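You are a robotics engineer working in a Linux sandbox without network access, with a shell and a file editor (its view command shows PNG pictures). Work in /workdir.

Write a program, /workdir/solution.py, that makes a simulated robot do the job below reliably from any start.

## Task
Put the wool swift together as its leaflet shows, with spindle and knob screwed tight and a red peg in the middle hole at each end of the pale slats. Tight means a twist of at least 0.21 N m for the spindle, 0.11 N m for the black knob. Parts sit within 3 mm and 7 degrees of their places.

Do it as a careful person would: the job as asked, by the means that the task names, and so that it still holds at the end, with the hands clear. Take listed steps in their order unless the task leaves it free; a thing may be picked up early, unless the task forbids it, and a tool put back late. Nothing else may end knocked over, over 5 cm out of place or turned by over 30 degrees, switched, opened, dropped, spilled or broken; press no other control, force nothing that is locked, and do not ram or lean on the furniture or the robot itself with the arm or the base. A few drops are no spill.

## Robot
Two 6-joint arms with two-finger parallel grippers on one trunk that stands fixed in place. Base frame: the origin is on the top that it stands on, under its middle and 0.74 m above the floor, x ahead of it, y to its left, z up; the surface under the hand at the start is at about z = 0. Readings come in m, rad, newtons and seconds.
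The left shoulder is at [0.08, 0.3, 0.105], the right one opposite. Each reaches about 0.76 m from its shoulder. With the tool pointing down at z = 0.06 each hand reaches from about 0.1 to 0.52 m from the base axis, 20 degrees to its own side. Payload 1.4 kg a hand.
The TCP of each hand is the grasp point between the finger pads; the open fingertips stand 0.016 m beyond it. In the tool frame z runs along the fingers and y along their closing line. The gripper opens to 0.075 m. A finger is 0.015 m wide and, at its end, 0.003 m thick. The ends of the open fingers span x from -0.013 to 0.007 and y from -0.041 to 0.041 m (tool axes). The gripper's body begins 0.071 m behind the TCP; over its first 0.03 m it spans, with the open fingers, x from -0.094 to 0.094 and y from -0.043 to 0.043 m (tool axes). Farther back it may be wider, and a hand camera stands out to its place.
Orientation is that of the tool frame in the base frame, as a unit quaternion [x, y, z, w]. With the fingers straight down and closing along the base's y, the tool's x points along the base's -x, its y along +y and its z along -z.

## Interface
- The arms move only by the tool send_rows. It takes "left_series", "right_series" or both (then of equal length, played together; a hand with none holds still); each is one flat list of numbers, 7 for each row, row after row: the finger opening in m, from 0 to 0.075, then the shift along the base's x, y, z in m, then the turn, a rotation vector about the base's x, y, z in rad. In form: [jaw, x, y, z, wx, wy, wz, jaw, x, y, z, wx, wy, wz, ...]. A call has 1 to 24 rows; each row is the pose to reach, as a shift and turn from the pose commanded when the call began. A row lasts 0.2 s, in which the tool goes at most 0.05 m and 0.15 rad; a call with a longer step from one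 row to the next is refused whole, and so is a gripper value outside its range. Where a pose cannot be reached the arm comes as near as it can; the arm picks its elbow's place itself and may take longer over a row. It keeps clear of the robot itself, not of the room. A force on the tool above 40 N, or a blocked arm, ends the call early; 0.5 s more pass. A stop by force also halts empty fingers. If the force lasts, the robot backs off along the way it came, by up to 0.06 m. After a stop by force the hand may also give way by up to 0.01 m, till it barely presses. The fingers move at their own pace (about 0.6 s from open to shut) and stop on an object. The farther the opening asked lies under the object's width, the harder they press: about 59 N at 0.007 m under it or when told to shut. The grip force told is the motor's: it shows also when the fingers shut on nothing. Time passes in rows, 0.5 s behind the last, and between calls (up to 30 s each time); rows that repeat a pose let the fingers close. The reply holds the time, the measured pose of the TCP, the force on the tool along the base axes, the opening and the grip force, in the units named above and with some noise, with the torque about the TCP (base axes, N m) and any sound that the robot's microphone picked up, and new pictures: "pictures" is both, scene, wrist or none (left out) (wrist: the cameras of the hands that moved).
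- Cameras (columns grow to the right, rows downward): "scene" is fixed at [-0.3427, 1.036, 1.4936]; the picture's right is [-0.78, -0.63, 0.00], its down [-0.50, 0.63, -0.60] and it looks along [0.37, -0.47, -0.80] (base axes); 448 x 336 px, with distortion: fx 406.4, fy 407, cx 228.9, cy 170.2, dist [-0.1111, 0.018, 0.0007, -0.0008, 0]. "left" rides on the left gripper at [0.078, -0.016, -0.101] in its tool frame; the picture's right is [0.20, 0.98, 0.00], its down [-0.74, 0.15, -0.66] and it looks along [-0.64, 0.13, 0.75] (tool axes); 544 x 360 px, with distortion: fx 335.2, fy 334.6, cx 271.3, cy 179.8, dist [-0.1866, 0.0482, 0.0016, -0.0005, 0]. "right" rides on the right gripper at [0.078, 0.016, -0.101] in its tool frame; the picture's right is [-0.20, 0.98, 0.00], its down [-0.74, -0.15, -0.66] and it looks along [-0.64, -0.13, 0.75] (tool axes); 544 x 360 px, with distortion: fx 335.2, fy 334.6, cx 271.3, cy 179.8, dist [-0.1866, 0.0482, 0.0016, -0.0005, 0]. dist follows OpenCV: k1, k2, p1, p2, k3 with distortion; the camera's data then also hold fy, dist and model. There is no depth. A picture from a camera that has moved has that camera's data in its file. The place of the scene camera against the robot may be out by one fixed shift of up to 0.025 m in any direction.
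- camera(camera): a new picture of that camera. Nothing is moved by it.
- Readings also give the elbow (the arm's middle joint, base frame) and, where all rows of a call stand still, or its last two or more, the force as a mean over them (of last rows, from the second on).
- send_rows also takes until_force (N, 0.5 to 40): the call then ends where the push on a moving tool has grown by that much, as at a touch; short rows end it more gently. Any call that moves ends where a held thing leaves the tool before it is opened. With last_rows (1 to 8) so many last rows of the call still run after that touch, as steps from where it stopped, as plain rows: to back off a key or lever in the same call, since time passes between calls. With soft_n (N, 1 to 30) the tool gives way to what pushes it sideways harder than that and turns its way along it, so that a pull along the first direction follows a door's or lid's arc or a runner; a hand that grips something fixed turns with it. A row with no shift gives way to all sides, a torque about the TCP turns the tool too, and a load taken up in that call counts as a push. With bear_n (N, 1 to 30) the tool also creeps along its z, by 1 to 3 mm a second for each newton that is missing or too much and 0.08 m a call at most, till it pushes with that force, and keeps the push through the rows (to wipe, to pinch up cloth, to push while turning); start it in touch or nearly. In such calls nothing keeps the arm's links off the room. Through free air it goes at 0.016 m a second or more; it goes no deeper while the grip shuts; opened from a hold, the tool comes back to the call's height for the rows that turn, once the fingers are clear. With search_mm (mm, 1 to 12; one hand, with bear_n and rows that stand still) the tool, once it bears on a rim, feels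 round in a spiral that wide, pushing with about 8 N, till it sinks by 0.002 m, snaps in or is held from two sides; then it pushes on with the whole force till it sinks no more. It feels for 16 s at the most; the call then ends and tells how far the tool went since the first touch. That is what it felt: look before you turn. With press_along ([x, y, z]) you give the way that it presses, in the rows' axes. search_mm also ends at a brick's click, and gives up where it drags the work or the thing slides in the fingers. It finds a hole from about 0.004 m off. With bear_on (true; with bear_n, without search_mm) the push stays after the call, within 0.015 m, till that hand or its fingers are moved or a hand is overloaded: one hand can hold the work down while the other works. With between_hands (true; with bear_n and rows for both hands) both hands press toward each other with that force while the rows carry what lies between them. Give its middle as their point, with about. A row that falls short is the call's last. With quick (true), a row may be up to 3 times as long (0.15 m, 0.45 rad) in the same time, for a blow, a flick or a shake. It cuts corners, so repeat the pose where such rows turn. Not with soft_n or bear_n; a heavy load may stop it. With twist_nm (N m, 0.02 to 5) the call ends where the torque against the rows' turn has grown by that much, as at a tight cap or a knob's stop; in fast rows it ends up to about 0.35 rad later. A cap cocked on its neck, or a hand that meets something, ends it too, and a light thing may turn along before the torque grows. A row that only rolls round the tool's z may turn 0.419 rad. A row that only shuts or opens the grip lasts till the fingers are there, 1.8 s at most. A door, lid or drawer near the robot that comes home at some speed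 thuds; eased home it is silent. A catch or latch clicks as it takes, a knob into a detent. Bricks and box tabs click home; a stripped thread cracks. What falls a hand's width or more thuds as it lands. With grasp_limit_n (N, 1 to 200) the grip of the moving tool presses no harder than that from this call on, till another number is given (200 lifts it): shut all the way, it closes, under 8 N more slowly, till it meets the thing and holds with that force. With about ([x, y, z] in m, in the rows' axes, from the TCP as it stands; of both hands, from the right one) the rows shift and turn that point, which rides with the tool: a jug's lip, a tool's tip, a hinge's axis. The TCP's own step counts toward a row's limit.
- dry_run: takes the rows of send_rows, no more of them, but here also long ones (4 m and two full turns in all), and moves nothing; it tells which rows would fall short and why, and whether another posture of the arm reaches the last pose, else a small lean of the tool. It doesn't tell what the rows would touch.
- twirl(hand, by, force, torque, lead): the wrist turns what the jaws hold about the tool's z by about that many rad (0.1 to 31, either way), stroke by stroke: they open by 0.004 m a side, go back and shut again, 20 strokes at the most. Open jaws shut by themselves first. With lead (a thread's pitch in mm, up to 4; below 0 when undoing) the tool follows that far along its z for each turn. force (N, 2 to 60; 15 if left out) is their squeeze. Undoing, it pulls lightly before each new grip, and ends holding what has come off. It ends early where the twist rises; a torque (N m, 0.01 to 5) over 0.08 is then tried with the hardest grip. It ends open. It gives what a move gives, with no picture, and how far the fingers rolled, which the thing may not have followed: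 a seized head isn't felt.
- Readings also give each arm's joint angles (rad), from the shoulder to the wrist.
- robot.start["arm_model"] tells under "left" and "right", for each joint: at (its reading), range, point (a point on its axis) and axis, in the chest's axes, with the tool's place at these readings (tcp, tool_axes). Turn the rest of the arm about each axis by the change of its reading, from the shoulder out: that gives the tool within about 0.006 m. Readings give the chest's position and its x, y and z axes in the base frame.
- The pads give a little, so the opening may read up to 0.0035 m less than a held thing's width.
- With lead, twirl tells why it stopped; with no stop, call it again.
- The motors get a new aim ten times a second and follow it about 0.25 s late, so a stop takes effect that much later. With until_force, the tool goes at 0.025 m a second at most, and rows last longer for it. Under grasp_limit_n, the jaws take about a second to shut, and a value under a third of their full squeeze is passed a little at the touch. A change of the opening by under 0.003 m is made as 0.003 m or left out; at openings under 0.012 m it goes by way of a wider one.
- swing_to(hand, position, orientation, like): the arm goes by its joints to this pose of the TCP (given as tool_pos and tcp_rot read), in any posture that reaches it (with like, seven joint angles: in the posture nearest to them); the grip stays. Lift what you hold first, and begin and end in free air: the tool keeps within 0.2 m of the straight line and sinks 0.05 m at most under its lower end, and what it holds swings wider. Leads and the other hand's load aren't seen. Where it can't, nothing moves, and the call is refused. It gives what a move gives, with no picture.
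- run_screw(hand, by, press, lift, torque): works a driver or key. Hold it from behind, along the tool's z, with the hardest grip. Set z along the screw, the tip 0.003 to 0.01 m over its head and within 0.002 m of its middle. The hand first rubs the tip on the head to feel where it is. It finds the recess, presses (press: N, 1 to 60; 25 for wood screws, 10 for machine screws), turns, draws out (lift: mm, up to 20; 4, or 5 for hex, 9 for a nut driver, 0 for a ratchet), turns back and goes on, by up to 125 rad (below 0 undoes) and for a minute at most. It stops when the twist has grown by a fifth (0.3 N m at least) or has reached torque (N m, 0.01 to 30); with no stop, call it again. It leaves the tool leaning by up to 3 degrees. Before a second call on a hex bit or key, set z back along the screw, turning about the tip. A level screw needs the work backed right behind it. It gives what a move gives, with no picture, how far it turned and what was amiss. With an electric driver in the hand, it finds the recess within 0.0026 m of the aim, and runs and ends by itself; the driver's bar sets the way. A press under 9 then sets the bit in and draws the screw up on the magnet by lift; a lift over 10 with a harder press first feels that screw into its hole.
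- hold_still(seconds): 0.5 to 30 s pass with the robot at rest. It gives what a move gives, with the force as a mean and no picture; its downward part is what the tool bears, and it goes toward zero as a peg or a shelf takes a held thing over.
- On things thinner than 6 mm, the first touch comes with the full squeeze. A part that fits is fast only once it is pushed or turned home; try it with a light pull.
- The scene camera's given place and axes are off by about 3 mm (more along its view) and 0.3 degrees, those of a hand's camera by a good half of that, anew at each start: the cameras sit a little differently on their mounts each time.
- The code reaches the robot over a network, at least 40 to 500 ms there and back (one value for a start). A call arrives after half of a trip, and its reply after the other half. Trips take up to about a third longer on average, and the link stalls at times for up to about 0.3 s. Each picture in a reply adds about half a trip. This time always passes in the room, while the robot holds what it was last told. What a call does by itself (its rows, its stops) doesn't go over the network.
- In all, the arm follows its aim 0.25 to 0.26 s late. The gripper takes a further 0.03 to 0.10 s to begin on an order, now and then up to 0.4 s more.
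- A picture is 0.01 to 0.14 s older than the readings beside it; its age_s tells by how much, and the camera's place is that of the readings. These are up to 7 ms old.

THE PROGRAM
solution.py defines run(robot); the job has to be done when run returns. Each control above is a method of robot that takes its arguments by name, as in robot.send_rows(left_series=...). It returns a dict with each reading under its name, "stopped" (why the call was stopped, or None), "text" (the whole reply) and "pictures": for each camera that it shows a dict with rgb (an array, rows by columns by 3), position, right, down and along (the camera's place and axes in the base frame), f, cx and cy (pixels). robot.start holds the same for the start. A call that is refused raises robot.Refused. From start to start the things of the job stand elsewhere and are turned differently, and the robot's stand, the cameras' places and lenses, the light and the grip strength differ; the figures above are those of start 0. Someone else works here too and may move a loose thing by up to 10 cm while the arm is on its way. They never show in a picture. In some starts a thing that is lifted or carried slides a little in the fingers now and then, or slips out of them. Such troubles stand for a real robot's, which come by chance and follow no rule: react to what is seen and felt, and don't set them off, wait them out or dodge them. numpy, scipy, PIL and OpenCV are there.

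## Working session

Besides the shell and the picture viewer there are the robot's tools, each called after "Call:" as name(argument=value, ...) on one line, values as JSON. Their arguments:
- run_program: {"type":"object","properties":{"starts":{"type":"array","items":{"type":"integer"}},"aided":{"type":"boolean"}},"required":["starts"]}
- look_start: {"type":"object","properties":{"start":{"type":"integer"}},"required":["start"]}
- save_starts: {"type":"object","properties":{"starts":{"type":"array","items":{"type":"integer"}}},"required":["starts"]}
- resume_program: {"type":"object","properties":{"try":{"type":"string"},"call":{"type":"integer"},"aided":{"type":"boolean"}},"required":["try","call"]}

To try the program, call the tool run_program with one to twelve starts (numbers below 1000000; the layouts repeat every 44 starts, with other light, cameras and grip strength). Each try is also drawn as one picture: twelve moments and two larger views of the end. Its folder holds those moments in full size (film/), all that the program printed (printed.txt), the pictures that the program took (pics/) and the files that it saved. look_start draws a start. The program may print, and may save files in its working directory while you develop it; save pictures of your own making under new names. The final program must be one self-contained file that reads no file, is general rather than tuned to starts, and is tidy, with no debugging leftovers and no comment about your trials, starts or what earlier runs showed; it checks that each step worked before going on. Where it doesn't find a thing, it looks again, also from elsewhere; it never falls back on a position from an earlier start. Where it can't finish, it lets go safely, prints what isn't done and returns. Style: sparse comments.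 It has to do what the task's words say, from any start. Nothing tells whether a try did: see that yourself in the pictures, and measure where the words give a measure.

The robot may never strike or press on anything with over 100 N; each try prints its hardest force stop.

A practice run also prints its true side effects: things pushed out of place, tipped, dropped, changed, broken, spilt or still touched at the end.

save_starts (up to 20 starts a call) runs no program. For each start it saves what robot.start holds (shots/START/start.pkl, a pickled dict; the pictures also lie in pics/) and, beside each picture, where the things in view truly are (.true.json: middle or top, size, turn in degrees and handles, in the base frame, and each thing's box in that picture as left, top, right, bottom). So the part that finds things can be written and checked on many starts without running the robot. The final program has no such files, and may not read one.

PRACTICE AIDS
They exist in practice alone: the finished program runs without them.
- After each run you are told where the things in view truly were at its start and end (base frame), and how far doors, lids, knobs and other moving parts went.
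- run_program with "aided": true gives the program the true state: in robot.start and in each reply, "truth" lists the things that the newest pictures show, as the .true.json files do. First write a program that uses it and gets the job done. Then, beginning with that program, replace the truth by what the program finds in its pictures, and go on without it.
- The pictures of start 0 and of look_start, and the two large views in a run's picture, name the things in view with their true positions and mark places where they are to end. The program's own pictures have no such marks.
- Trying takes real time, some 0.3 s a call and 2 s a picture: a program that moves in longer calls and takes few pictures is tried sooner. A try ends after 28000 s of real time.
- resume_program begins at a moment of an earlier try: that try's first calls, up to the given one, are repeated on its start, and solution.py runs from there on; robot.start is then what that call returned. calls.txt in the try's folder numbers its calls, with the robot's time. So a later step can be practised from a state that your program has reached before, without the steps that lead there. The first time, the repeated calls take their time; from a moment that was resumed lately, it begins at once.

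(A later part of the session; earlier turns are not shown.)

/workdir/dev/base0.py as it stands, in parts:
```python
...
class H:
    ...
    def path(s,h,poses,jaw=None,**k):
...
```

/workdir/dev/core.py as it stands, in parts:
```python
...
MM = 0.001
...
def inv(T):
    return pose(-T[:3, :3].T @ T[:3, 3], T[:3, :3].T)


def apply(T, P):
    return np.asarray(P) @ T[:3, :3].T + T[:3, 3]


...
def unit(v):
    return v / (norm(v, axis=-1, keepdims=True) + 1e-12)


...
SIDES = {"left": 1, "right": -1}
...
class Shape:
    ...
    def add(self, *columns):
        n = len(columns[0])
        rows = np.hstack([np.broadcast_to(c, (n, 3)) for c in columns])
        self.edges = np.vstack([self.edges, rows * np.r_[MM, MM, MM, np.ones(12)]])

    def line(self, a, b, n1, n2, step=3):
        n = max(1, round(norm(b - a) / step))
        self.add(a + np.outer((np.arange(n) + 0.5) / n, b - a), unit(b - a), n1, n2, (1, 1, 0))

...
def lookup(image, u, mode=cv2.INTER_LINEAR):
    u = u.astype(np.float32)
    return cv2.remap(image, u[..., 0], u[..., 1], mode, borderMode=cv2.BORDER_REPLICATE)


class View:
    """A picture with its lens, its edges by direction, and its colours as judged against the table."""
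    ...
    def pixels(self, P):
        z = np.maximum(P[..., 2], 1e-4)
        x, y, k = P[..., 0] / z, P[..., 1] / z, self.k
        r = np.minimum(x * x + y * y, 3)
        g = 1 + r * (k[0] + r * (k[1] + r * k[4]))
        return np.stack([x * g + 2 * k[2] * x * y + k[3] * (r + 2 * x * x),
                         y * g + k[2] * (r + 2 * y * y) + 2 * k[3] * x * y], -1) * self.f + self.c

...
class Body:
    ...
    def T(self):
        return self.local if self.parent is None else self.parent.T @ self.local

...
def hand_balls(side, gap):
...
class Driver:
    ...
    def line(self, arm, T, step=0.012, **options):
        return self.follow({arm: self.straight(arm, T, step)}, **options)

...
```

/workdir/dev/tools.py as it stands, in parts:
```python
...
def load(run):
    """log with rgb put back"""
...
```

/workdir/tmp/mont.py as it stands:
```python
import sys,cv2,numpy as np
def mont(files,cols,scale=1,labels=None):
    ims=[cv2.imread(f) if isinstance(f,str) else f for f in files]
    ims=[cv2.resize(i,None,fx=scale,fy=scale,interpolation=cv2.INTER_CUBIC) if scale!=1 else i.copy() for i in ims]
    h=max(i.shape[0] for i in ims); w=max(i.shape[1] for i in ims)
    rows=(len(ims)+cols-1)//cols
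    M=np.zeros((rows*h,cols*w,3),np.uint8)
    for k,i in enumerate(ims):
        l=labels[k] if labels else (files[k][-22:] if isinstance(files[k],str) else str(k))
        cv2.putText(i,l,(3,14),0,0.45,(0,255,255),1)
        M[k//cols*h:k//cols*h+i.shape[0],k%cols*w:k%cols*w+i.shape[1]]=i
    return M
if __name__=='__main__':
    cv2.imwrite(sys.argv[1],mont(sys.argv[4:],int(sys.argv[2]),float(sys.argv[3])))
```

View /workdir/tmp/a.png

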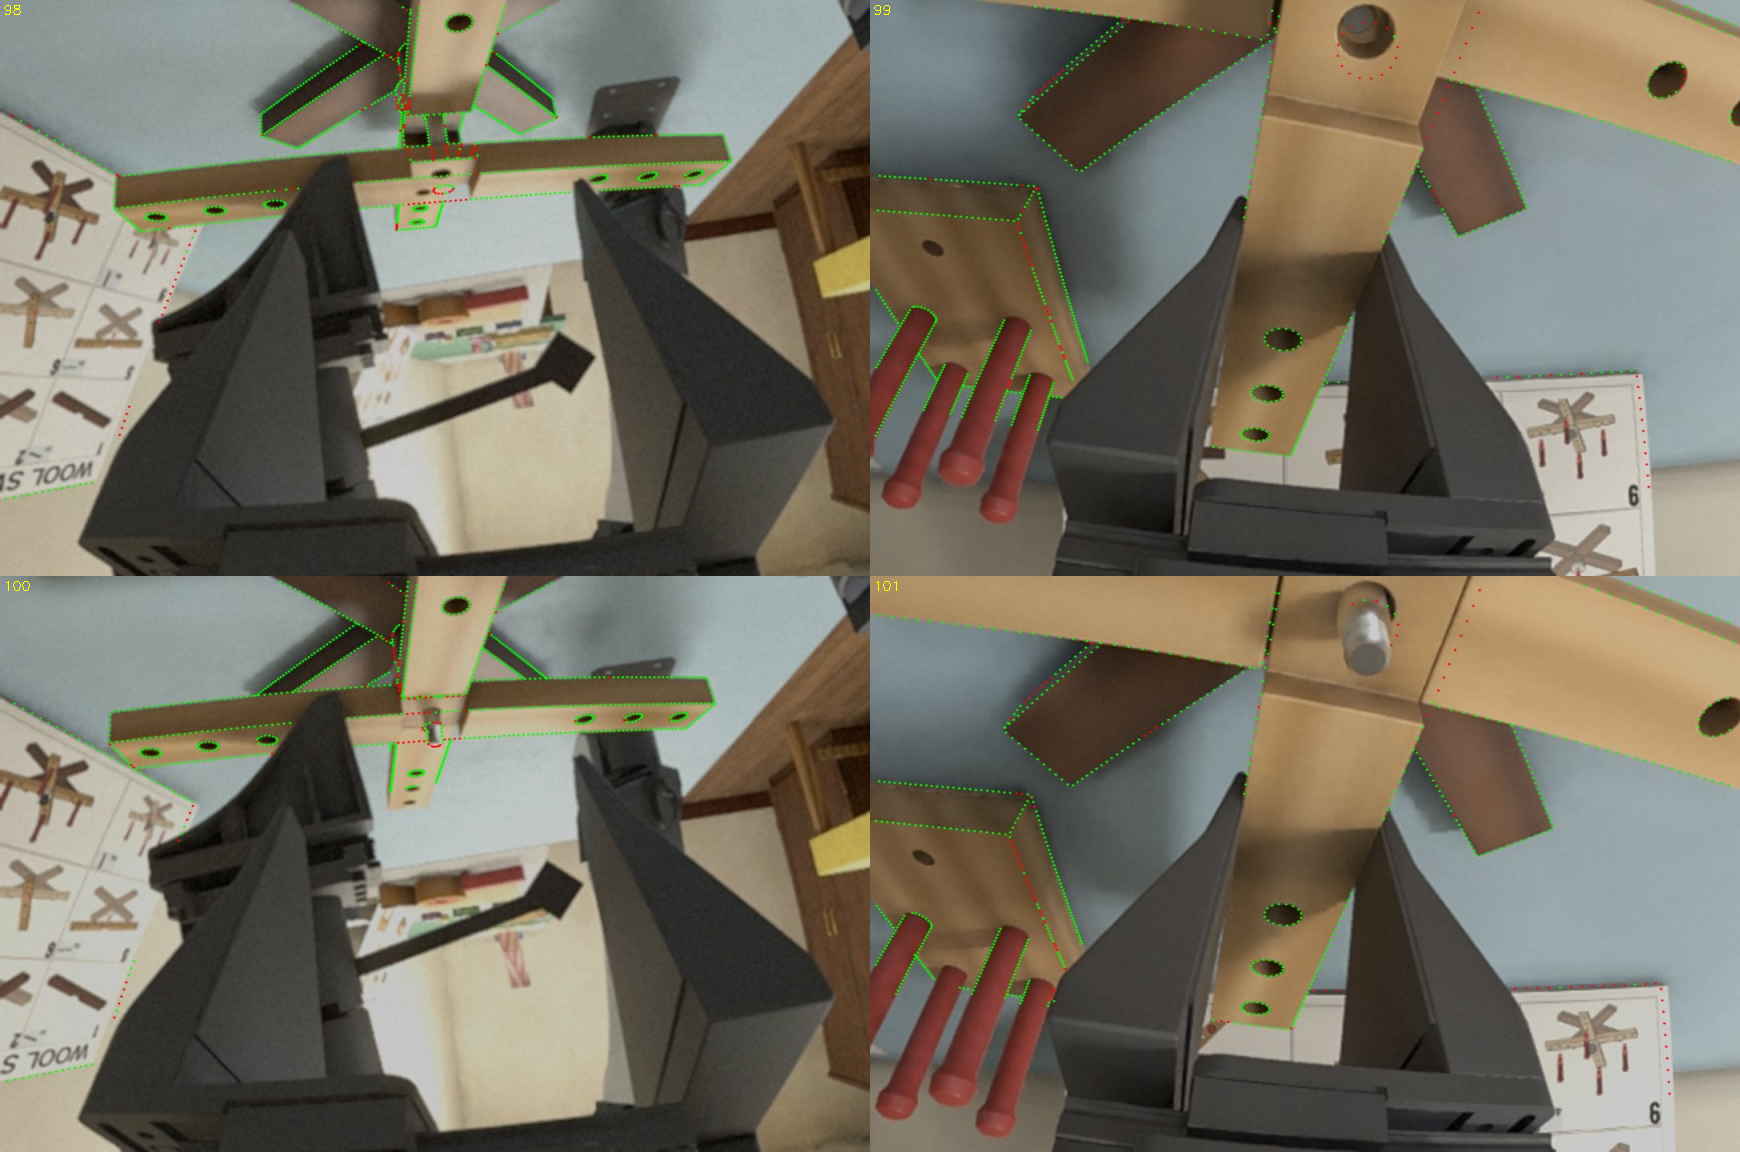

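```bash
cd /workdir && sed -n '102,392p' runs/023_start8/dbg.txt | grep -v ' v[0-9]* [lr] $' | sed 's/  */ /g' | cut -c1-150
```

```text
102 206 bas[270,108,0] low[363,529,0] upp[354,633,0] spi[261,-120,15] kno[160,-285,0] dis[201,-50,0] dis[356,122,0] peg[362,-150,11] peg[392,-98,11] p
102 206 CHECKPOINT 102 102
102 206 fetch spindle 5.8959 7.6471
102 206 hold left [ 5.89 0. 61.78] -1.0 0.021
106 226 v39 l Mspi:103,0.91,0.7,1
108 228 v40 l kno:54,0.64,0.7,0
109 230 settle [-1.47 -0.18 -0.08]
109 230 settle [-1.47 -0.18 -0.08]
110 231 grip 0.0087 0.01
117 251 watch right 1.3041 [ 0.09 0.79 -0.61] 0.2628
119 252 seen right [-1.34 0.31 22.35] [0.48 0.22 0.31]
120 252 seen left [-1.39 0.05 22.31] [0.37 0.19 0.26]
120 252 align 0 4.02 [-1.51 1.49 1.16] 30
121 256 align 1 2.75 [ 1.37 0.81 -0.08] 31
122 257 align 2 1.64 [-0.29 0.89 0.53] 26
123 259 align 3 2.49 [-1.15 -0.78 0.81] 32
124 261 align 4 1.56 [-0.64 -0.58 0.57] 27
125 263 align 5 1.79 [-0.87 0.41 0.65] 22
127 265 seen right [-0.92 1.51 19.79] [0.53 0.21 0.32]
128 265 seen left [-1.01 1.4 19.68] [0.33 0.15 0.21]
128 265 align 6 0.69 [0.02 0.26 0.25] 21
129 268 entry [ 0.46 -0.79 12.48] [-2.6 -0.6 0.1]
130 269 sink [-0.43 -1.47 4.43] [ 3. -0.1 -0.7]
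131 271 sink [-0.93 -0.65 3.33] [-0.6 -0.5 5.6]
132 276 wiggle [ 1.39 -2.12 3.46] [-2.8 1.3 1.5]
133 277 sink [ 0.62 -1.29 3.17] [-1.5 1. 5.6]
134 282 wiggle [ 1.87 -1.65 3.17] [-4.3 1.1 1.4]
135 284 sink [ 2.15 -0.86 3.13] [ 0.5 -1.6 4.9]
136 284 seen right [-2.18 0.8 8.24] [0.73 0.26 0.48]
137 284 seen left [-1.42 1.26 8.84] [0.47 0.19 0.3 ]
139 287 v49 r !bas:203,0.80,0.4,2
139 287 seen right [-1.16 2.78 21.31] [0.6 0.23 0.36]
140 287 seen left [-1.25 2.34 21.2 ] [0.43 0.17 0.26]
140 287 align 0 0.82 [ 0.37 -0.08 0.23] 28
141 289 entry [ 0.77 -0.2 12.78] [-0.9 0.9 0.5]
142 291 sink [-0.39 -0.76 5.02] [1. 0.8 0.1]
143 292 sink [-0.64 -0.52 3.74] [-1.6 0. 6.4]
144 297 wiggle [ 0.37 -1.86 4.52] [-2.5 0.7 2.5]
145 299 sink [ 0.28 -1.23 4.14] [1.8 1.2 5.8]
146 304 wiggle [ 1.36 -1.67 4.05] [-3.5 1.9 2.6]
147 305 sink [ 0.66 -0.4 3.65] [ 0.4 -0.7 3.8]
148 305 seen right [-2.3 0.16 8.78] [0.71 0.25 0.45]
149 305 seen left [-1.38 0.78 9.44] [0.5 0.18 0.29]
151 308 seen right [ 0.35 -1.17 21.36] [0.53 0.2 0.31]
152 308 seen left [ 0.16 -1.18 21.14] [0.41 0.15 0.25]
152 308 align 0 5.43 [-2.78 0.94 1.46] 23
153 311 align 1 1.36 [-0.68 -0.07 0.55] 24
154 313 align 2 2.28 [ 1.24 -0.32 -0.19] 23
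155 315 align 3 2.78 [ 1.51 -0.41 -0.3 ] 23
157 317 seen right [-1.02 1.31 20.17] [0.45 0.19 0.26]
158 317 seen left [-0.9 1.43 20.26] [0.37 0.13 0.21]
158 317 align 4 0.55 [-0.18 0.15 0.36] 23
159 320 entry [ 0.96 -0.47 13.44] [-1.1 1.1 1.4]
160 321 sink [-0.44 -0.84 4.16] [0.2 0.4 4. ]
161 323 sink [-0.91 -0.01 3.61] [-0.3 0.6 7.1]
162 328 wiggle [ 0.01 -1.27 4.66] [-2.5 1.6 4.2]
163 329 sink [-0.47 -0.61 4.48] [0.5 0.4 5.6]
164 335 wiggle [ 0.82 -1.29 4.13] [-3.2 2.6 2.4]
165 336 sink [ 0.33 -0.58 3.57] [-0.3 1. 6.5]
166 336 seen right [-1.71 0.26 8.89] [0.67 0.25 0.43]
167 336 seen left [-1.14 0.69 9.41] [0.47 0.18 0.28]
169 339 seen right [ 0.96 0.35 20.78] [0.53 0.19 0.32]
170 339 seen left [ 0.73 0.32 20.54] [0.41 0.15 0.24]
170 339 align 0 3.59 [-1.92 -0.43 0.99] 22
171 342 align 1 1.88 [ 0.92 -0.53 -0.2 ] 16
173 344 seen right [-0.78 1.23 17.93] [0.43 0.18 0.27]
174 344 seen left [-0.89 1.18 17.81] [0.35 0.13 0.21]
174 344 align 2 0.93 [ 0.41 0.15 -0.01] 13
175 346 entry [ 0.03 -0.53 12.63] [-2. 0.3 -0.2]
176 348 sink [-1.28 -0.34 4.83] [-0.6 0.1 3.3]
177 349 sink [-0.36 -0.12 4.92] [0.5 0.3 7.1]
178 355 wiggle [ 0.46 -1.37 5.51] [-3.6 2.2 3.2]
179 356 sink [-0.12 -0.7 5.35] [-0.4 -0.4 5.9]
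180 361 wiggle [ 1.21 -1.08 4.86] [-3.4 1.5 2.9]
181 363 sink [ 0.27 -0.58 4.56] [0.1 0.6 6.4]
182 363 seen right [-2.53 -0.24 10.04] [0.68 0.25 0.43]
183 363 seen left [-2.3 0.02 10.34] [0.45 0.18 0.27]
183 363 TROUBLE the spindle does not go into its place
188 370 watch right 1.0325 [ 0.09 0.79 -0.61] 0.2608
190 371 seen right [ 1.31 0.18 20.08] [0.54 0.22 0.3 ]
191 371 seen left [ 1.26 -0.03 20.06] [0.43 0.17 0.25]
191 371 align 0 4.35 [-2.3 -0.64 1.09] 19
192 374 align 1 1.11 [ 0.48 -0.35 0.04] 22
194 376 seen right [-0.93 1.81 20.61] [0.44 0.19 0.26]
195 376 seen left [-0.86 1.86 20.67] [0.37 0.14 0.21]
195 376 align 2 0.58 [ 0. -0.1 0.31] 25
196 379 entry [ 0.23 -0.07 15.31] [-0.5 -0.5 0.7]
197 380 sink [ 0.17 -0.52 9.05] [-1.2 -0.3 3. ]
198 386 wiggle [ 0.43 -0.23 5.43] [-1.9 0.7 -0.9]
199 387 sink [ 0.28 -0.31 5.2 ] [0.6 1.8 5.9]
200 392 wiggle [ 1.28 -0.8 5.77] [-1.7 2.7 2.4]
201 394 sink [ 0.99 -0.47 5.32] [2.2 1.5 6.6]
202 394 seen right [-1.98 0.57 10.56] [0.68 0.27 0.41]
203 394 seen left [-1.63 0.9 10.89] [0.47 0.19 0.28]
205 396 v72 r Mupp:90,0.90,0.8,1
205 396 seen right [-0.39 -0.74 20.29] [0.49 0.21 0.28]
206 396 seen left [-0.18 -0.51 20.38] [0.4 0.15 0.23]
206 396 align 0 3.85 [-1.88 0.8 1.06] 20
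207 399 align 1 1.37 [ 0.76 0.14 -0.07] 19
209 401 seen right [-1.26 1.58 19.13] [0.37 0.18 0.21]
210 401 seen left [-1.27 1.58 19.09] [0.34 0.13 0.19]
210 401 align 2 1.0 [0.51 0.3 0.04] 19
211 404 entry [-0.57 0.21 14.53] [-0.9 0.2 0.3]
212 405 sink [-0.12 0.01 5.99] [1.1 0.3 3.1]
213 406 sink [-0.47 -0.15 5.28] [1.1 1.8 7.2]
214 412 wiggle [ 0.36 -0.63 5.97] [-4. 1.8 2.5]
215 413 sink [ 0.15 -0.33 5.68] [-0.8 0.3 5.2]
216 418 wiggle [ 0.98 -0.9 5.74] [-1.1 2. 2.8]
217 420 sink [ 0.5 -0.61 5.45] [0.8 0.6 4.9]
218 420 seen right [-1.54 0.37 10.65] [0.61 0.26 0.38]
219 420 seen left [-1.35 0.52 10.86] [0.44 0.18 0.26]
221 422 seen right [-0.21 0.9 19.94] [0.47 0.21 0.27]
222 422 seen left [-0.3 0.98 19.83] [0.37 0.15 0.22]
222 422 align 0 1.47 [-0.65 -0.05 0.52] 20
223 425 align 1 1.11 [-0.06 0.66 0.25] 15
224 427 align 2 0.57 [ 0.29 -0.14 0.12] 20
225 429 entry [ 0.16 0.09 14.12] [-2.2 -0.2 0.7]
226 430 sink [ 0.25 -0.16 8.86] [2.5 0.7 1.1]
227 435 wiggle [-0.13 0.08 5.3 ] [-3. 0.6 0.4]
228 437 sink [ 0.14 -0.27 5.11] [0.3 1.1 4.2]
229 442 wiggle [ 0.9 -0.61 5.32] [-2.9 1. 2.2]
230 443 sink [ 0.49 -0.13 5. ] [1.2 1.3 6. ]
231 443 seen right [-2.5 0.66 10.3 ] [0.66 0.26 0.42]
232 443 seen left [-2.37 0.78 10.49] [0.45 0.18 0.27]
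234 446 seen right [-1.01 1.02 22.3 ] [0.45 0.2 0.26]
235 446 v83 l !dis:55,0.79,0.2,0
235 446 seen left [-0.94 1.19 22.29] [0.38 0.15 0.22]
235 446 align 0 2.01 [-0.86 0.49 0.76] 30
236 449 align 1 3.05 [-1.56 0.54 0.86] 17
237 451 align 2 2.41 [ 1.36 -0.12 -0.34] 17
238 452 align 3 1.9 [ 1.09 -0.04 -0.2 ] 17
239 454 align 4 0.74 [0.38 0.18 0.07] 17
240 456 entry [-0.27 0.1 14.22] [-2.2 -0.7 1.2]
241 457 sink [ 0.18 -0.56 8.87] [4.4 2.4 1.5]
242 463 wiggle [-0.72 -0.39 5.9 ] [-1.7 1.9 1.8]
243 464 sink [-0.85 0.26 5.42] [-1.2 0.6 5. ]
244 469 wiggle [ 0.66 -0.9 5.81] [-3.1 1.5 2.3]
245 471 sink [ 0.78 -0.39 5.36] [-0.6 -0.2 4.2]
246 471 seen right [-1.59 0.8 10.68] [0.65 0.27 0.41]
247 471 seen left [-1.57 0.69 10.78] [0.45 0.18 0.27]
247 471 TROUBLE the spindle does not go into its place
259 509 fetch spindle 2.1782 inf
259 509 hold left [ 4.51 0. 63.35] -0.7 0.03
264 517 settle [1.91 3.55 3.06]
265 518 settle [1.75 0.85 0.86]
267 520 grip 0.0087 0.01
274 540 watch right 1.4825 [-0.14 0.89 -0.44] 0.3032
276 541 seen right [ 1.68 1.23 20.09] [0.37 0.45 0.26]
277 541 seen left [ 1.63 1.39 20.13] [0.23 0.22 0.22]
277 541 align 0 1.23 [-0.34 -0.29 -0.07] 22
278 544 align 1 0.43 [-0.05 0.15 0.02] 23
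279 546 entry [-1.35 -0.3 13.7 ] [-0.1 2.5 0. ]
280 547 sink [0.79 1.46 1.64] [ 0.5 -3.1 -1.4]
281 549 sink [-0.08 0.33 -0.26] [0.3 1.5 2.8]
282 549 seen right [0.37 0.51 5.05] [0.45 0.51 0.33]
283 549 seen left [-0.07 0.37 4.98] [0.27 0.21 0.25]
291 571 stroke 3.1 [0.21 0.41 5.43] [0.28 0.4 1.73] [267.57 98.46] -129.5556
294 579 turned 3.1009 [ 0.1 -0.05 0.07] [-0.1 -2.4 0.1]
297 583 stroke 3.1 [0.35 0.4 4.9 ] [ 0.45 0.12 -1.12] [267.67 98.18] -129.346
300 592 turned 3.0947 [ 0.17 -0.11 0.05] [ 1.7 -2.8 1.3]
303 596 stroke 3.1 [0.27 0.31 4.11] [-0.26 0.35 -0.21] [267.91 98.65] -130.1099
306 605 turned 3.0848 [-0.01 -0.04 0.04] [ 1.7 -1.8 0.6]
309 609 stroke 3.1 [0.23 0.38 3.42] [ 1.81 0.48 -1.14] [267.95 98.36] -130.1799
313 621 turned 3.0938 [-0.12 0.07 0.1 ] [1.8 0. 0.4]
316 625 stroke 3.1 [0.33 0.3 2.69] [ 0.69 -0.51 0.91] [267.41 98.32] -131.826
319 634 turned 3.0902 [-0.04 0.02 0.06] [ 1.9 -1.2 -0.4]
322 638 stroke 3.1 [0.36 0.24 1.82] [-0.16 1.99 -0.23] [266.84 96.13] -132.3966
326 648 turned 3.0874 [0.01 0.1 0.06] [ 1.1 -2.4 1.1]
329 652 stroke 3.1 [0.32 0.26 1.09] [ 1.06 -0.83 -0.45] [266.67 96.43] -132.7647
332 668 turned 3.0894 [ 0.16 -0.13 0.06] [ 0.4 -2.2 0.5]
335 672 stroke 3.1 [0.33 0.18 0.24] [-0.95 0.25 0.5 ] [267.15 95.94] -132.5012
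338 687 turned 3.0856 [-0.01 -0.03 0.05] [ 2.1 -1. 0.6]
341 691 stroke 3.1 [ 0.32 0.21 -0.44] [-0.84 0.18 -1.35] [267.06 96.2 ] -133.1334
343 695 < send_rows stopped in row 6 (left hand): the torque grew by the amount asked; the commanded pose is now the measured one stopped in row 6 (le
343 695 turned 0.1681 [-0.16 -0.34 -0.11] [ 0.6 -1.5 2.1]
344 696 tighten 0.04 0.008 0.1 15.4
345 697 tighten 0.08 0.0409 0.12 14.1
346 698 tighten 0.12 0.0811 0.12 14.3
347 699 tighten 0.16 0.1203 0.1 13.3
348 700 tighten 0.2 0.1614 0.1 15.2
349 701 tighten 0.24 0.199 0.11 14.4
350 702 tighten 0.28 0.2364 0.12 14.9
351 704 tighten 0.32 0.2798 0.13 14.2
352 705 tighten 0.36 0.3118 0.17 14.2
353 706 tighten 0.4 0.3501 0.15 15.3
354 707 tighten 0.44 0.3817 0.19 13.9
355 708 tighten 0.48 0.4203 0.22 14.3
356 709 tighten 0.52 0.4639 0.31 14.0
357 710 tighten 0.56 0.4993 0.34 13.8
358 711 tighten 0.6 0.5305 0.37 14.4
359 712 tighten 0.64 0.5648 0.43 14.6
360 714 tighten 0.68 0.608 0.34 13.5
361 714 tighten 0.72 0.6445 0.37 13.3
362 716 tighten 0.76 0.6781 0.51 13.9
366 721 watch left 1.084 [ 0.65 0.09 -0.75] 0.2425
367 721 placed spindle [0.67 0.25 0.37] 1.2434 174.4586
367 721 DONE spindle
367 721 bas[267,95,0] low[363,529,0] upp[352,631,0] kno[156,-286,0] dis[200,-51,0] dis[355,122,0] peg[362,-149,11] peg[393,-97,11] peg[411,-178,11] pe
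367 721 CHECKPOINT 367 367
372 730 settle [-0.35 -0.07 0.35]
372 730 settle [-0.35 -0.07 0.35]
373 732 grip 0.0384 0.04
382 744 fetch disc 0.2002 inf
382 744 hold left [-2.38 0. 18.06] 0.2 0.06
387 750 settle [-0.29 0.67 -0.64]
387 750 settle [-0.29 0.67 -0.64]
388 752 grip 0.0388 0.04
394 766 watch right 1.8564 [-0.14 0.89 -0.44] 0.3023
396 767 seen right [ 0.37 -0.29 51.75] [0.29 0.49 0.29]
397 767 seen left [ 0.66 -0.23 51.73] [0.2 0.22 0.21]
397 767 align 0 1.42 [-0.68 -0.19 0.17] 17
398 770 align 1 0.93 [0.21 0.26 0.14] 18
399 772 < send_rows None left hand out of reach, approached as far as the arm can: row 2 (row 2: the arm would meet the other arm; short by 0.005 m an
399 772 TROUBLE a pose was out of reach
401 774 < send_rows None left hand out of reach, approached as far as the arm can: row 1 (row 1: the arm would meet the other arm; short by 0.012 m an
401 774 TROUBLE a pose was out of reach
403 776 < send_rows None left hand out of reach, approached as far as the arm can: row 1 (row 1: the arm would meet the other arm; short by 0.012 m an
```

```bash
cd /workdir && grep -n " v4[5-9] \| v8[0-6] " runs/023_start8/dbg.txt | cut -c1-100; ./vw 023_start8 2 1.6 45 46 47 48
```

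```text
124:127   265 v45 r 
126:128   265 v46 l 
136:136   284 v47 r 
138:137   284 v48 l 
140:139   287 v49 r !bas:203,0.80,0.4,2
261:231   443 v80 r 
263:232   443 v81 l 
265:234   446 v82 r 
267:235   446 v83 l !dis:55,0.79,0.2,0
280:246   471 v84 r 
282:247   471 v85 l 
285:254   503 v86 l 
```

View /workdir/tmp/a.png

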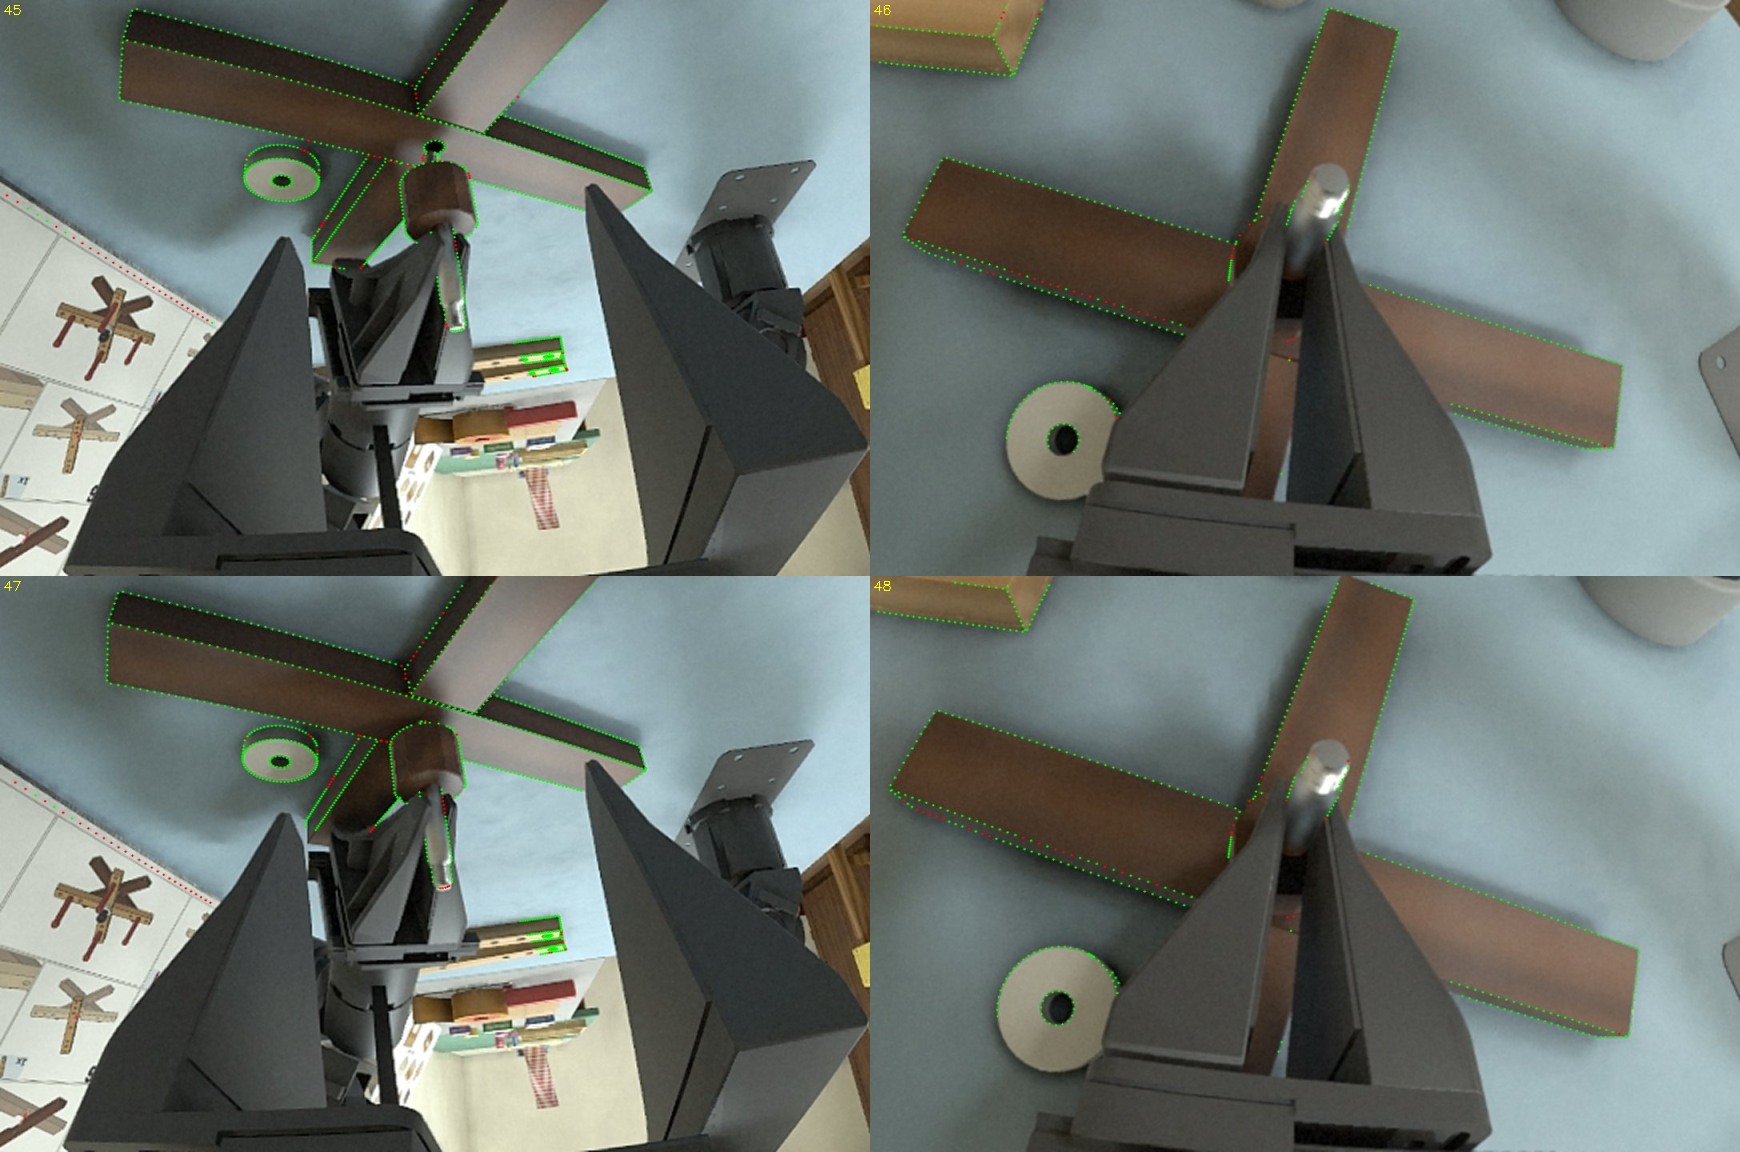

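```bash
cd /workdir && cat > tmp/q1.py <<'E'
import pickle,sys,numpy as np
sys.path.insert(0,'dev')
from core import *
np.set_printoptions(precision=3,suppress=True,linewidth=170)
L=pickle.load(open('runs/023_start8/log.pkl','rb'))
for n in (129,130,131,133,135,141,142,143,160,161,176,177,279,280,281):
    name,k,r=L[n]
    R=Rotation.from_quat(r['left_tcp_rot']).as_matrix()
    print(n,np.array(r['left_tool_pos']),np.array(r['left_wrist_force']),np.array(r['left_wrist_torque']),'tool z',R[:,2],'tq tool',R.T@r['left_wrist_torque'])
print(L[399][2]['text'][:1500])
E
python3 tmp/q1.py; cat runs/023_start8/printed.txt | tail -5; ls runs/023_start8/film
```

```text
129 [0.264 0.108 0.07 ] [-2.6 -0.6  0.1] [0.03 0.02 0.  ] tool z [-0.407 -0.735 -0.543] tq tool [-0.019 -0.015 -0.027]
130 [0.265 0.108 0.067] [ 3.  -0.1 -0.7] [ 0.13 -0.02 -0.04] tool z [-0.373 -0.757 -0.537] tq tool [-0.066 -0.12  -0.012]
131 [0.265 0.108 0.066] [-0.6 -0.5  5.6] [ 0.48 -0.21  0.01] tool z [-0.373 -0.759 -0.534] tq tool [-0.055 -0.521 -0.025]
133 [0.267 0.108 0.066] [-1.5  1.   5.6] [ 0.5  -0.29  0.06] tool z [-0.372 -0.759 -0.535] tq tool [ 0.015 -0.581  0.002]
135 [0.269 0.108 0.066] [ 0.5 -1.6  4.9] [ 0.31 -0.28 -0.14] tool z [-0.364 -0.762 -0.535] tq tool [-0.098 -0.392  0.176]
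141 [0.268 0.105 0.071] [-0.9  0.9  0.5] [0.04 0.01 0.  ] tool z [-0.392 -0.75  -0.533] tq tool [-0.016 -0.03  -0.023]
142 [0.268 0.106 0.068] [1.  0.8 0.1] [ 0.22 -0.11  0.02] tool z [-0.375 -0.76  -0.531] tq tool [-0.002 -0.247 -0.01 ]
143 [0.268 0.106 0.067] [-1.6  0.   6.4] [ 0.6  -0.28  0.06] tool z [-0.376 -0.762 -0.527] tq tool [-0.007 -0.663 -0.044]
160 [0.266 0.103 0.067] [0.2 0.4 4. ] [ 0.28 -0.18  0.05] tool z [-0.388 -0.755 -0.528] tq tool [ 0.035 -0.335  0.001]
161 [0.267 0.105 0.067] [-0.3  0.6  7.1] [ 0.62 -0.34  0.14] tool z [-0.384 -0.758 -0.527] tq tool [ 0.074 -0.715 -0.054]
176 [0.266 0.104 0.068] [-0.6  0.1  3.3] [ 0.45 -0.23  0.06] tool z [-0.391 -0.759 -0.522] tq tool [ 0.01  -0.508 -0.033]
177 [0.267 0.104 0.068] [0.5 0.3 7.1] [ 0.7  -0.4  -0.04] tool z [-0.389 -0.762 -0.517] tq tool [-0.074 -0.802  0.054]
279 [0.258 0.08  0.082] [-0.1  2.5  0. ] [-0.04  0.01  0.05] tool z [ 0.564  0.306 -0.767] tq tool [ 0.01  -0.028 -0.058]
280 [0.257 0.08  0.075] [ 0.5 -3.1 -1.4] [-0.01  0.08  0.04] tool z [ 0.575  0.297 -0.762] tq tool [ 0.05  -0.074 -0.012]
281 [0.256 0.079 0.073] [0.3 1.5 2.8] [-0.04  0.08 -0.01] tool z [ 0.574  0.293 -0.765] tq tool [-0.002 -0.09   0.008]
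time_s: 771.5
left_tool_pos: [0.2663, 0.0839, 0.1144]
left_tcp_rot: [0.417, 0.899, -0.054, 0.123]
left_wrist_force: [-1.1, 1.1, 0.2]
left_wrist_torque: [0.02, 0.02, -0.02]
left_finger_gap: 0.0388
left_grasp_force: 49.8
left_joint angles: [0.812, 0.019, 0.0, 1.836, 1.016, 1.562, -0.056]
left_elbow: [0.0769, 0.282, 0.3692]
left hand out of reach, approached as far as the arm can: row 2 (row 2: the arm would meet the other arm; short by 0.005 m and 0.017 rad)
right_tool_pos: [0.3033, -0.0439, 0.2013]
right_tcp_rot: [0.766, -0.547, -0.246, -0.231]
right_wrist_force: [-2.9, -1.8, -3.1]
right_wrist_torque: [-0.02, -0.06, -0.05]
right_finger_gap: 0.0749
right_grasp_force: 0.2
right_joint angles: [0.632, 0.087, 0.0, 1.487, 1.236, 0.956, -1.162]
right_elbow: [0.095, -0.2751, 0.3682]
left joints allow a turn about the tool's z of: [0.349, -2.269]
chest position: [-0.0001, -0.0001, 0.105]
chest axes: [[1.0, 0.0, 0.0], [0.0, 1.0, 0.0], [0.0, 0.0, 1.0]]
Trying again: a pose was out of reach.
Trying again: a pose was out of reach.
Trying again: a pose was out of reach.
Trying again: a pose was out of reach.
<run_path>.Stopped: a pose was out of reach
00_0s.png
01_30s.png
02_88s.png
03_119s.png
04_152s.png
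05_194s.png
06_263s.png
07_328s.png
08_406s.png
09_506s.png
10_668s.png
11_786s.png
```

```bash
cd /workdir && ls runs/023_start8/pics | sed -n '1,6p;95,104p' | tr '\n' ' '; cat > tmp/q2.py <<'E'
import pickle,sys,glob,json,numpy as np
sys.path.insert(0,'dev');sys.path.insert(0,'tmp')
from core import *
from mont import mont
np.set_printoptions(precision=3,suppress=True,linewidth=170)
d=sys.argv[1]
L=pickle.load(open(d+'/log.pkl','rb'));F=pickle.load(open(d+'/fits.pkl','rb'))
out=[]
for i in map(int,sys.argv[2:]):
    n,name,VT,q,play,AT,fits=F[i-1]; n2,name2,_,_,_,HT,_=F[i]
    print(n,name,n2,name2,'tool z',HT[:3,2],HT[:3,3])
    pic=dict(L[n][2]['pictures'][name]); im=cv2.imread(f'{d}/v{i:03d}.jpg'); pic['rgb']=im[::2,::2]
    v=View(pic); gap=[r for _,_,r in L[:n] if name2+'_finger_gap' in r][-1][name2+'_finger_gap']
    B=hand_balls(SIDES[name2],gap); P=apply(inv(VT)@HT,B[:,:3]); u=v.pixels(P)*2
    for p,uu,b in zip(P,u,B):
        if b[3]>0.009: cv2.circle(im,tuple(uu.astype(int)),int(2*335*b[3]/p[2]),(0,255,255),1,cv2.LINE_AA)
    C=np.array(list(itertools.product((-94,94),(-43,43),(-71,-101))))*MM; u=v.pixels(apply(inv(VT)@HT,C))*2
    for a in range(8):
        for b in range(a):
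            if bin(a^b).count('1')==1: cv2.line(im,tuple(u[a].astype(int)),tuple(u[b].astype(int)),(255,0,255),1,cv2.LINE_AA)
    out.append(im)
cv2.imwrite('tmp/a.png',mont(out,2))
E
python3 tmp/q2.py runs/023_start8 47 88
```

```text
000_left.json 000_left.png 000_right.json 000_right.png 000_scene.json 000_scene.png 153_right.json 153_right.png 154_left.json 154_left.png 163_right.json 163_right.png 164_left.json 164_left.png 166_right.json 166_right.png 136 right 137 left tool z [-0.388 -0.759 -0.523] [0.275 0.113 0.071]
261 left 263 left tool z [ 0.758 -0.028 -0.651] [0.358 0.283 0.021]
```

View /workdir/tmp/a.png

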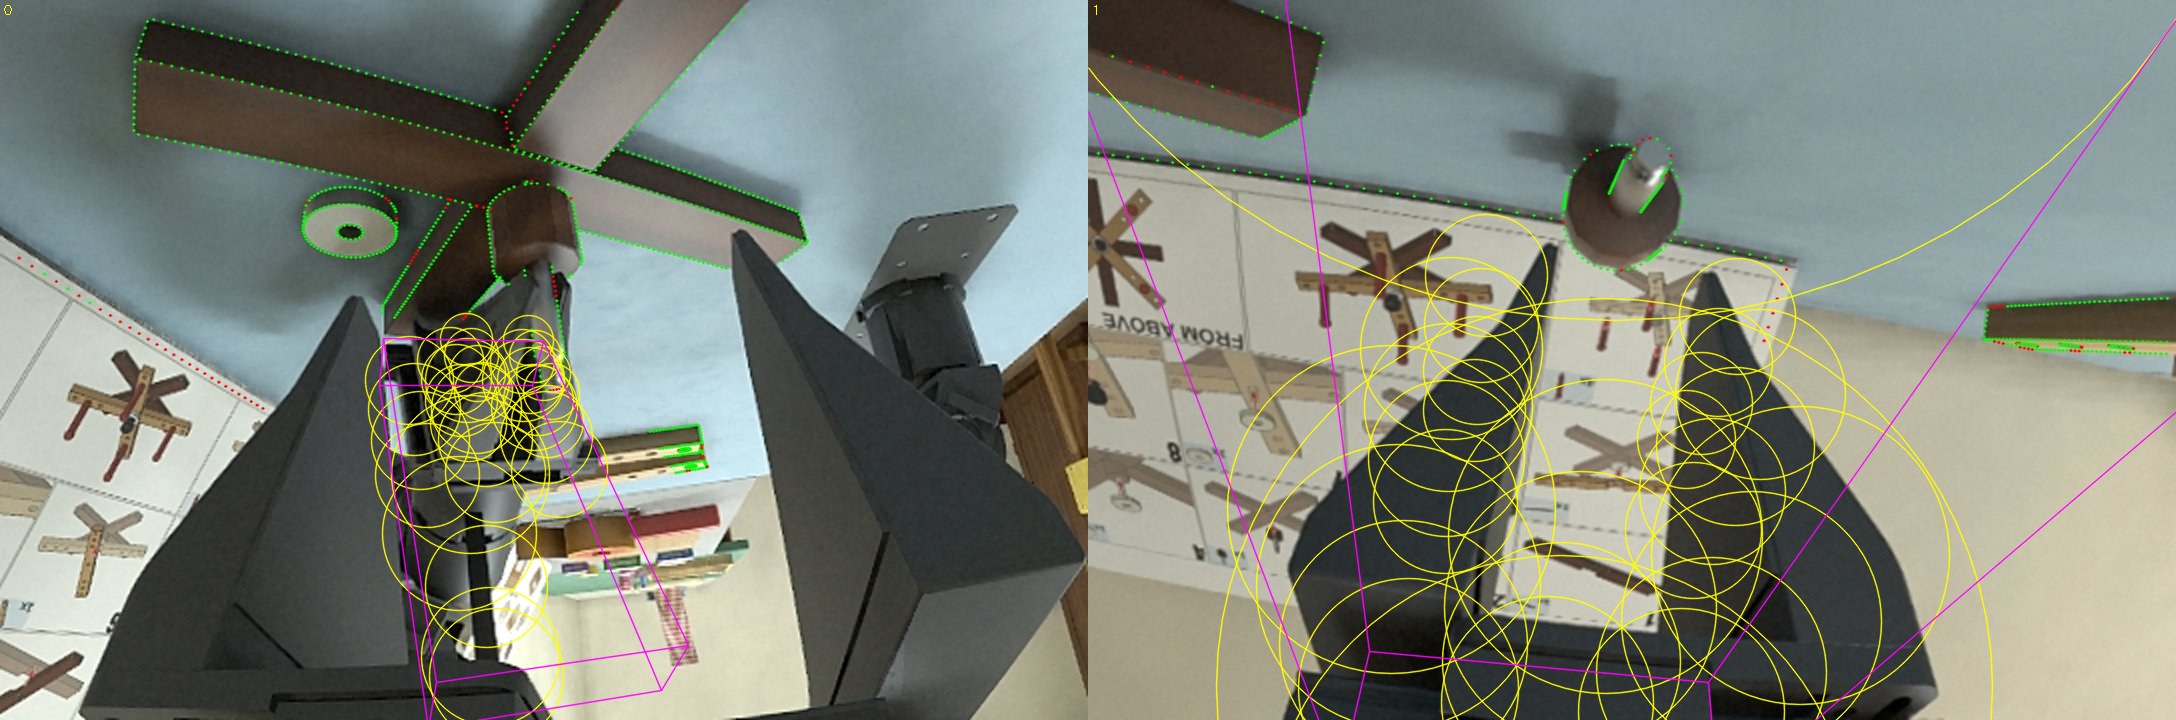

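```bash
cd /workdir && cat > tmp/q3.py <<'E'
import pickle,sys,glob,json,numpy as np
sys.path.insert(0,'dev');sys.path.insert(0,'tmp')
from core import *
from mont import mont
np.set_printoptions(precision=2,suppress=True,linewidth=170)
rows=[]
for d in sorted(glob.glob('runs/0[12]*')):
    try: L=pickle.load(open(d+'/log.pkl','rb'));F=pickle.load(open(d+'/fits.pkl','rb'))
    except Exception: continue
    for i in range(1,len(F)):
        n,name,VT,q,play,AT,fits=F[i-1]; n2,name2,_,_,_,HT,_=F[i]
        if name!=name2 and n2==n+1:
            rel=inv(VT)@HT; c=apply(rel,(-0.05,0,-0.05)); 
            if abs(c[0]/c[2])<0.6 and abs(c[1]/c[2])<0.45 and c[2]>0: rows.append((abs(unit(c)@rel[:3,1]),d,i,c))
seen=set()
for r in sorted(rows,key=lambda r:-r[0]):
    k=(r[1],round(r[0],2))
    if k not in seen and len(seen)<12: seen.add(k); print(r)
E
python3 tmp/q3.py
```

```text
(np.float64(0.9924942778060184), 'runs/023_start1', 161, array([-0.06,  0.03,  0.26]))
(np.float64(0.987290986752971), 'runs/023_start8', 34, array([-0.06,  0.02,  0.25]))
(np.float64(0.984964373448523), 'runs/023_start8', 26, array([-0.06,  0.02,  0.26]))
(np.float64(0.9841686728127269), 'runs/023_start1', 153, array([-0.06,  0.02,  0.26]))
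(np.float64(0.9745179681640986), 'runs/023_start1', 102, array([-0.08,  0.02,  0.26]))
(np.float64(0.9695244316560971), 'runs/023_start8', 92, array([ 0.08, -0.01,  0.25]))
(np.float64(0.9629428238067445), 'runs/023_start1', 174, array([-0.04, -0.01,  0.27]))
(np.float64(0.9546925769566658), 'runs/023_start1', 123, array([-0.08, -0.01,  0.26]))
(np.float64(0.9521987149874968), 'runs/023_start8', 94, array([ 0.08, -0.03,  0.25]))
(np.float64(0.9425335192178012), 'runs/023_start1', 26, array([-0.08, -0.02,  0.29]))
(np.float64(0.9183146065344261), 'runs/023_start21', 49, array([-0.08,  0.02,  0.28]))
(np.float64(0.908431099178762), 'runs/023_start21', 53, array([-0.08,  0.02,  0.28]))
```

```bash
cd /workdir && cat > tmp/q4.py <<'E'
import pickle,sys,glob,json,numpy as np
sys.path.insert(0,'dev');sys.path.insert(0,'tmp')
from core import *
from mont import mont
out=[]
for d,i in (('runs/023_start8',34),('runs/023_start1',161),('runs/023_start8',92),('runs/023_start1',174)):
    L=pickle.load(open(d+'/log.pkl','rb'));F=pickle.load(open(d+'/fits.pkl','rb'))
    n,name,VT,q,play,AT,fits=F[i-1]; n2,name2,_,_,_,HT,_=F[i]
    pic=dict(L[n][2]['pictures'][name]); im=cv2.imread(f'{d}/v{i:03d}.jpg'); pic['rgb']=im[::2,::2]
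    v=View(pic); gap=[r for _,_,r in L[:n] if name2+'_finger_gap' in r][-1][name2+'_finger_gap']
    rel=inv(VT)@HT; s=np.sign(inv(rel)[1,3]); S=3
    xs=np.arange(-140,120,1/S); zs=np.arange(-200,30,1/S)
    G=np.stack(np.broadcast_arrays(xs[None],s*(gap*500+3),zs[:,None]),-1)*MM
    w=lookup(im,(v.pixels(apply(rel,G))+.5)*2-.5); w=(255*(w/255)**0.6).astype(np.uint8)
    for x in range(-140,120,20): cv2.line(w,((x+140)*S,0),((x+140)*S,12),(0,0,255),1); cv2.putText(w,str(x),((x+140)*S-10,25),0,.35,(0,0,255))
    for z in range(-200,30,20): cv2.putText(w,str(z),(2,(z+200)*S+4),0,.35,(0,0,255))
    for x in range(-140,120,20):
        for z in range(-200,30,20): cv2.circle(w,((x+140)*S,(z+200)*S),1,(0,0,255),-1)
    for b in hand_balls(SIDES[name2],gap)/MM:
        if b[1]*s>0 and b[3]<14 or b[3]>14 and abs(b[1])<20: cv2.circle(w,(int((b[0]+140)*S),int((b[2]+200)*S)),int(b[3]*S),(0,255,255),1,cv2.LINE_AA)
    out.append(w)
cv2.imwrite('tmp/a.png',mont(out,2))
E
python3 tmp/q4.py
```

```text
(no output)
```

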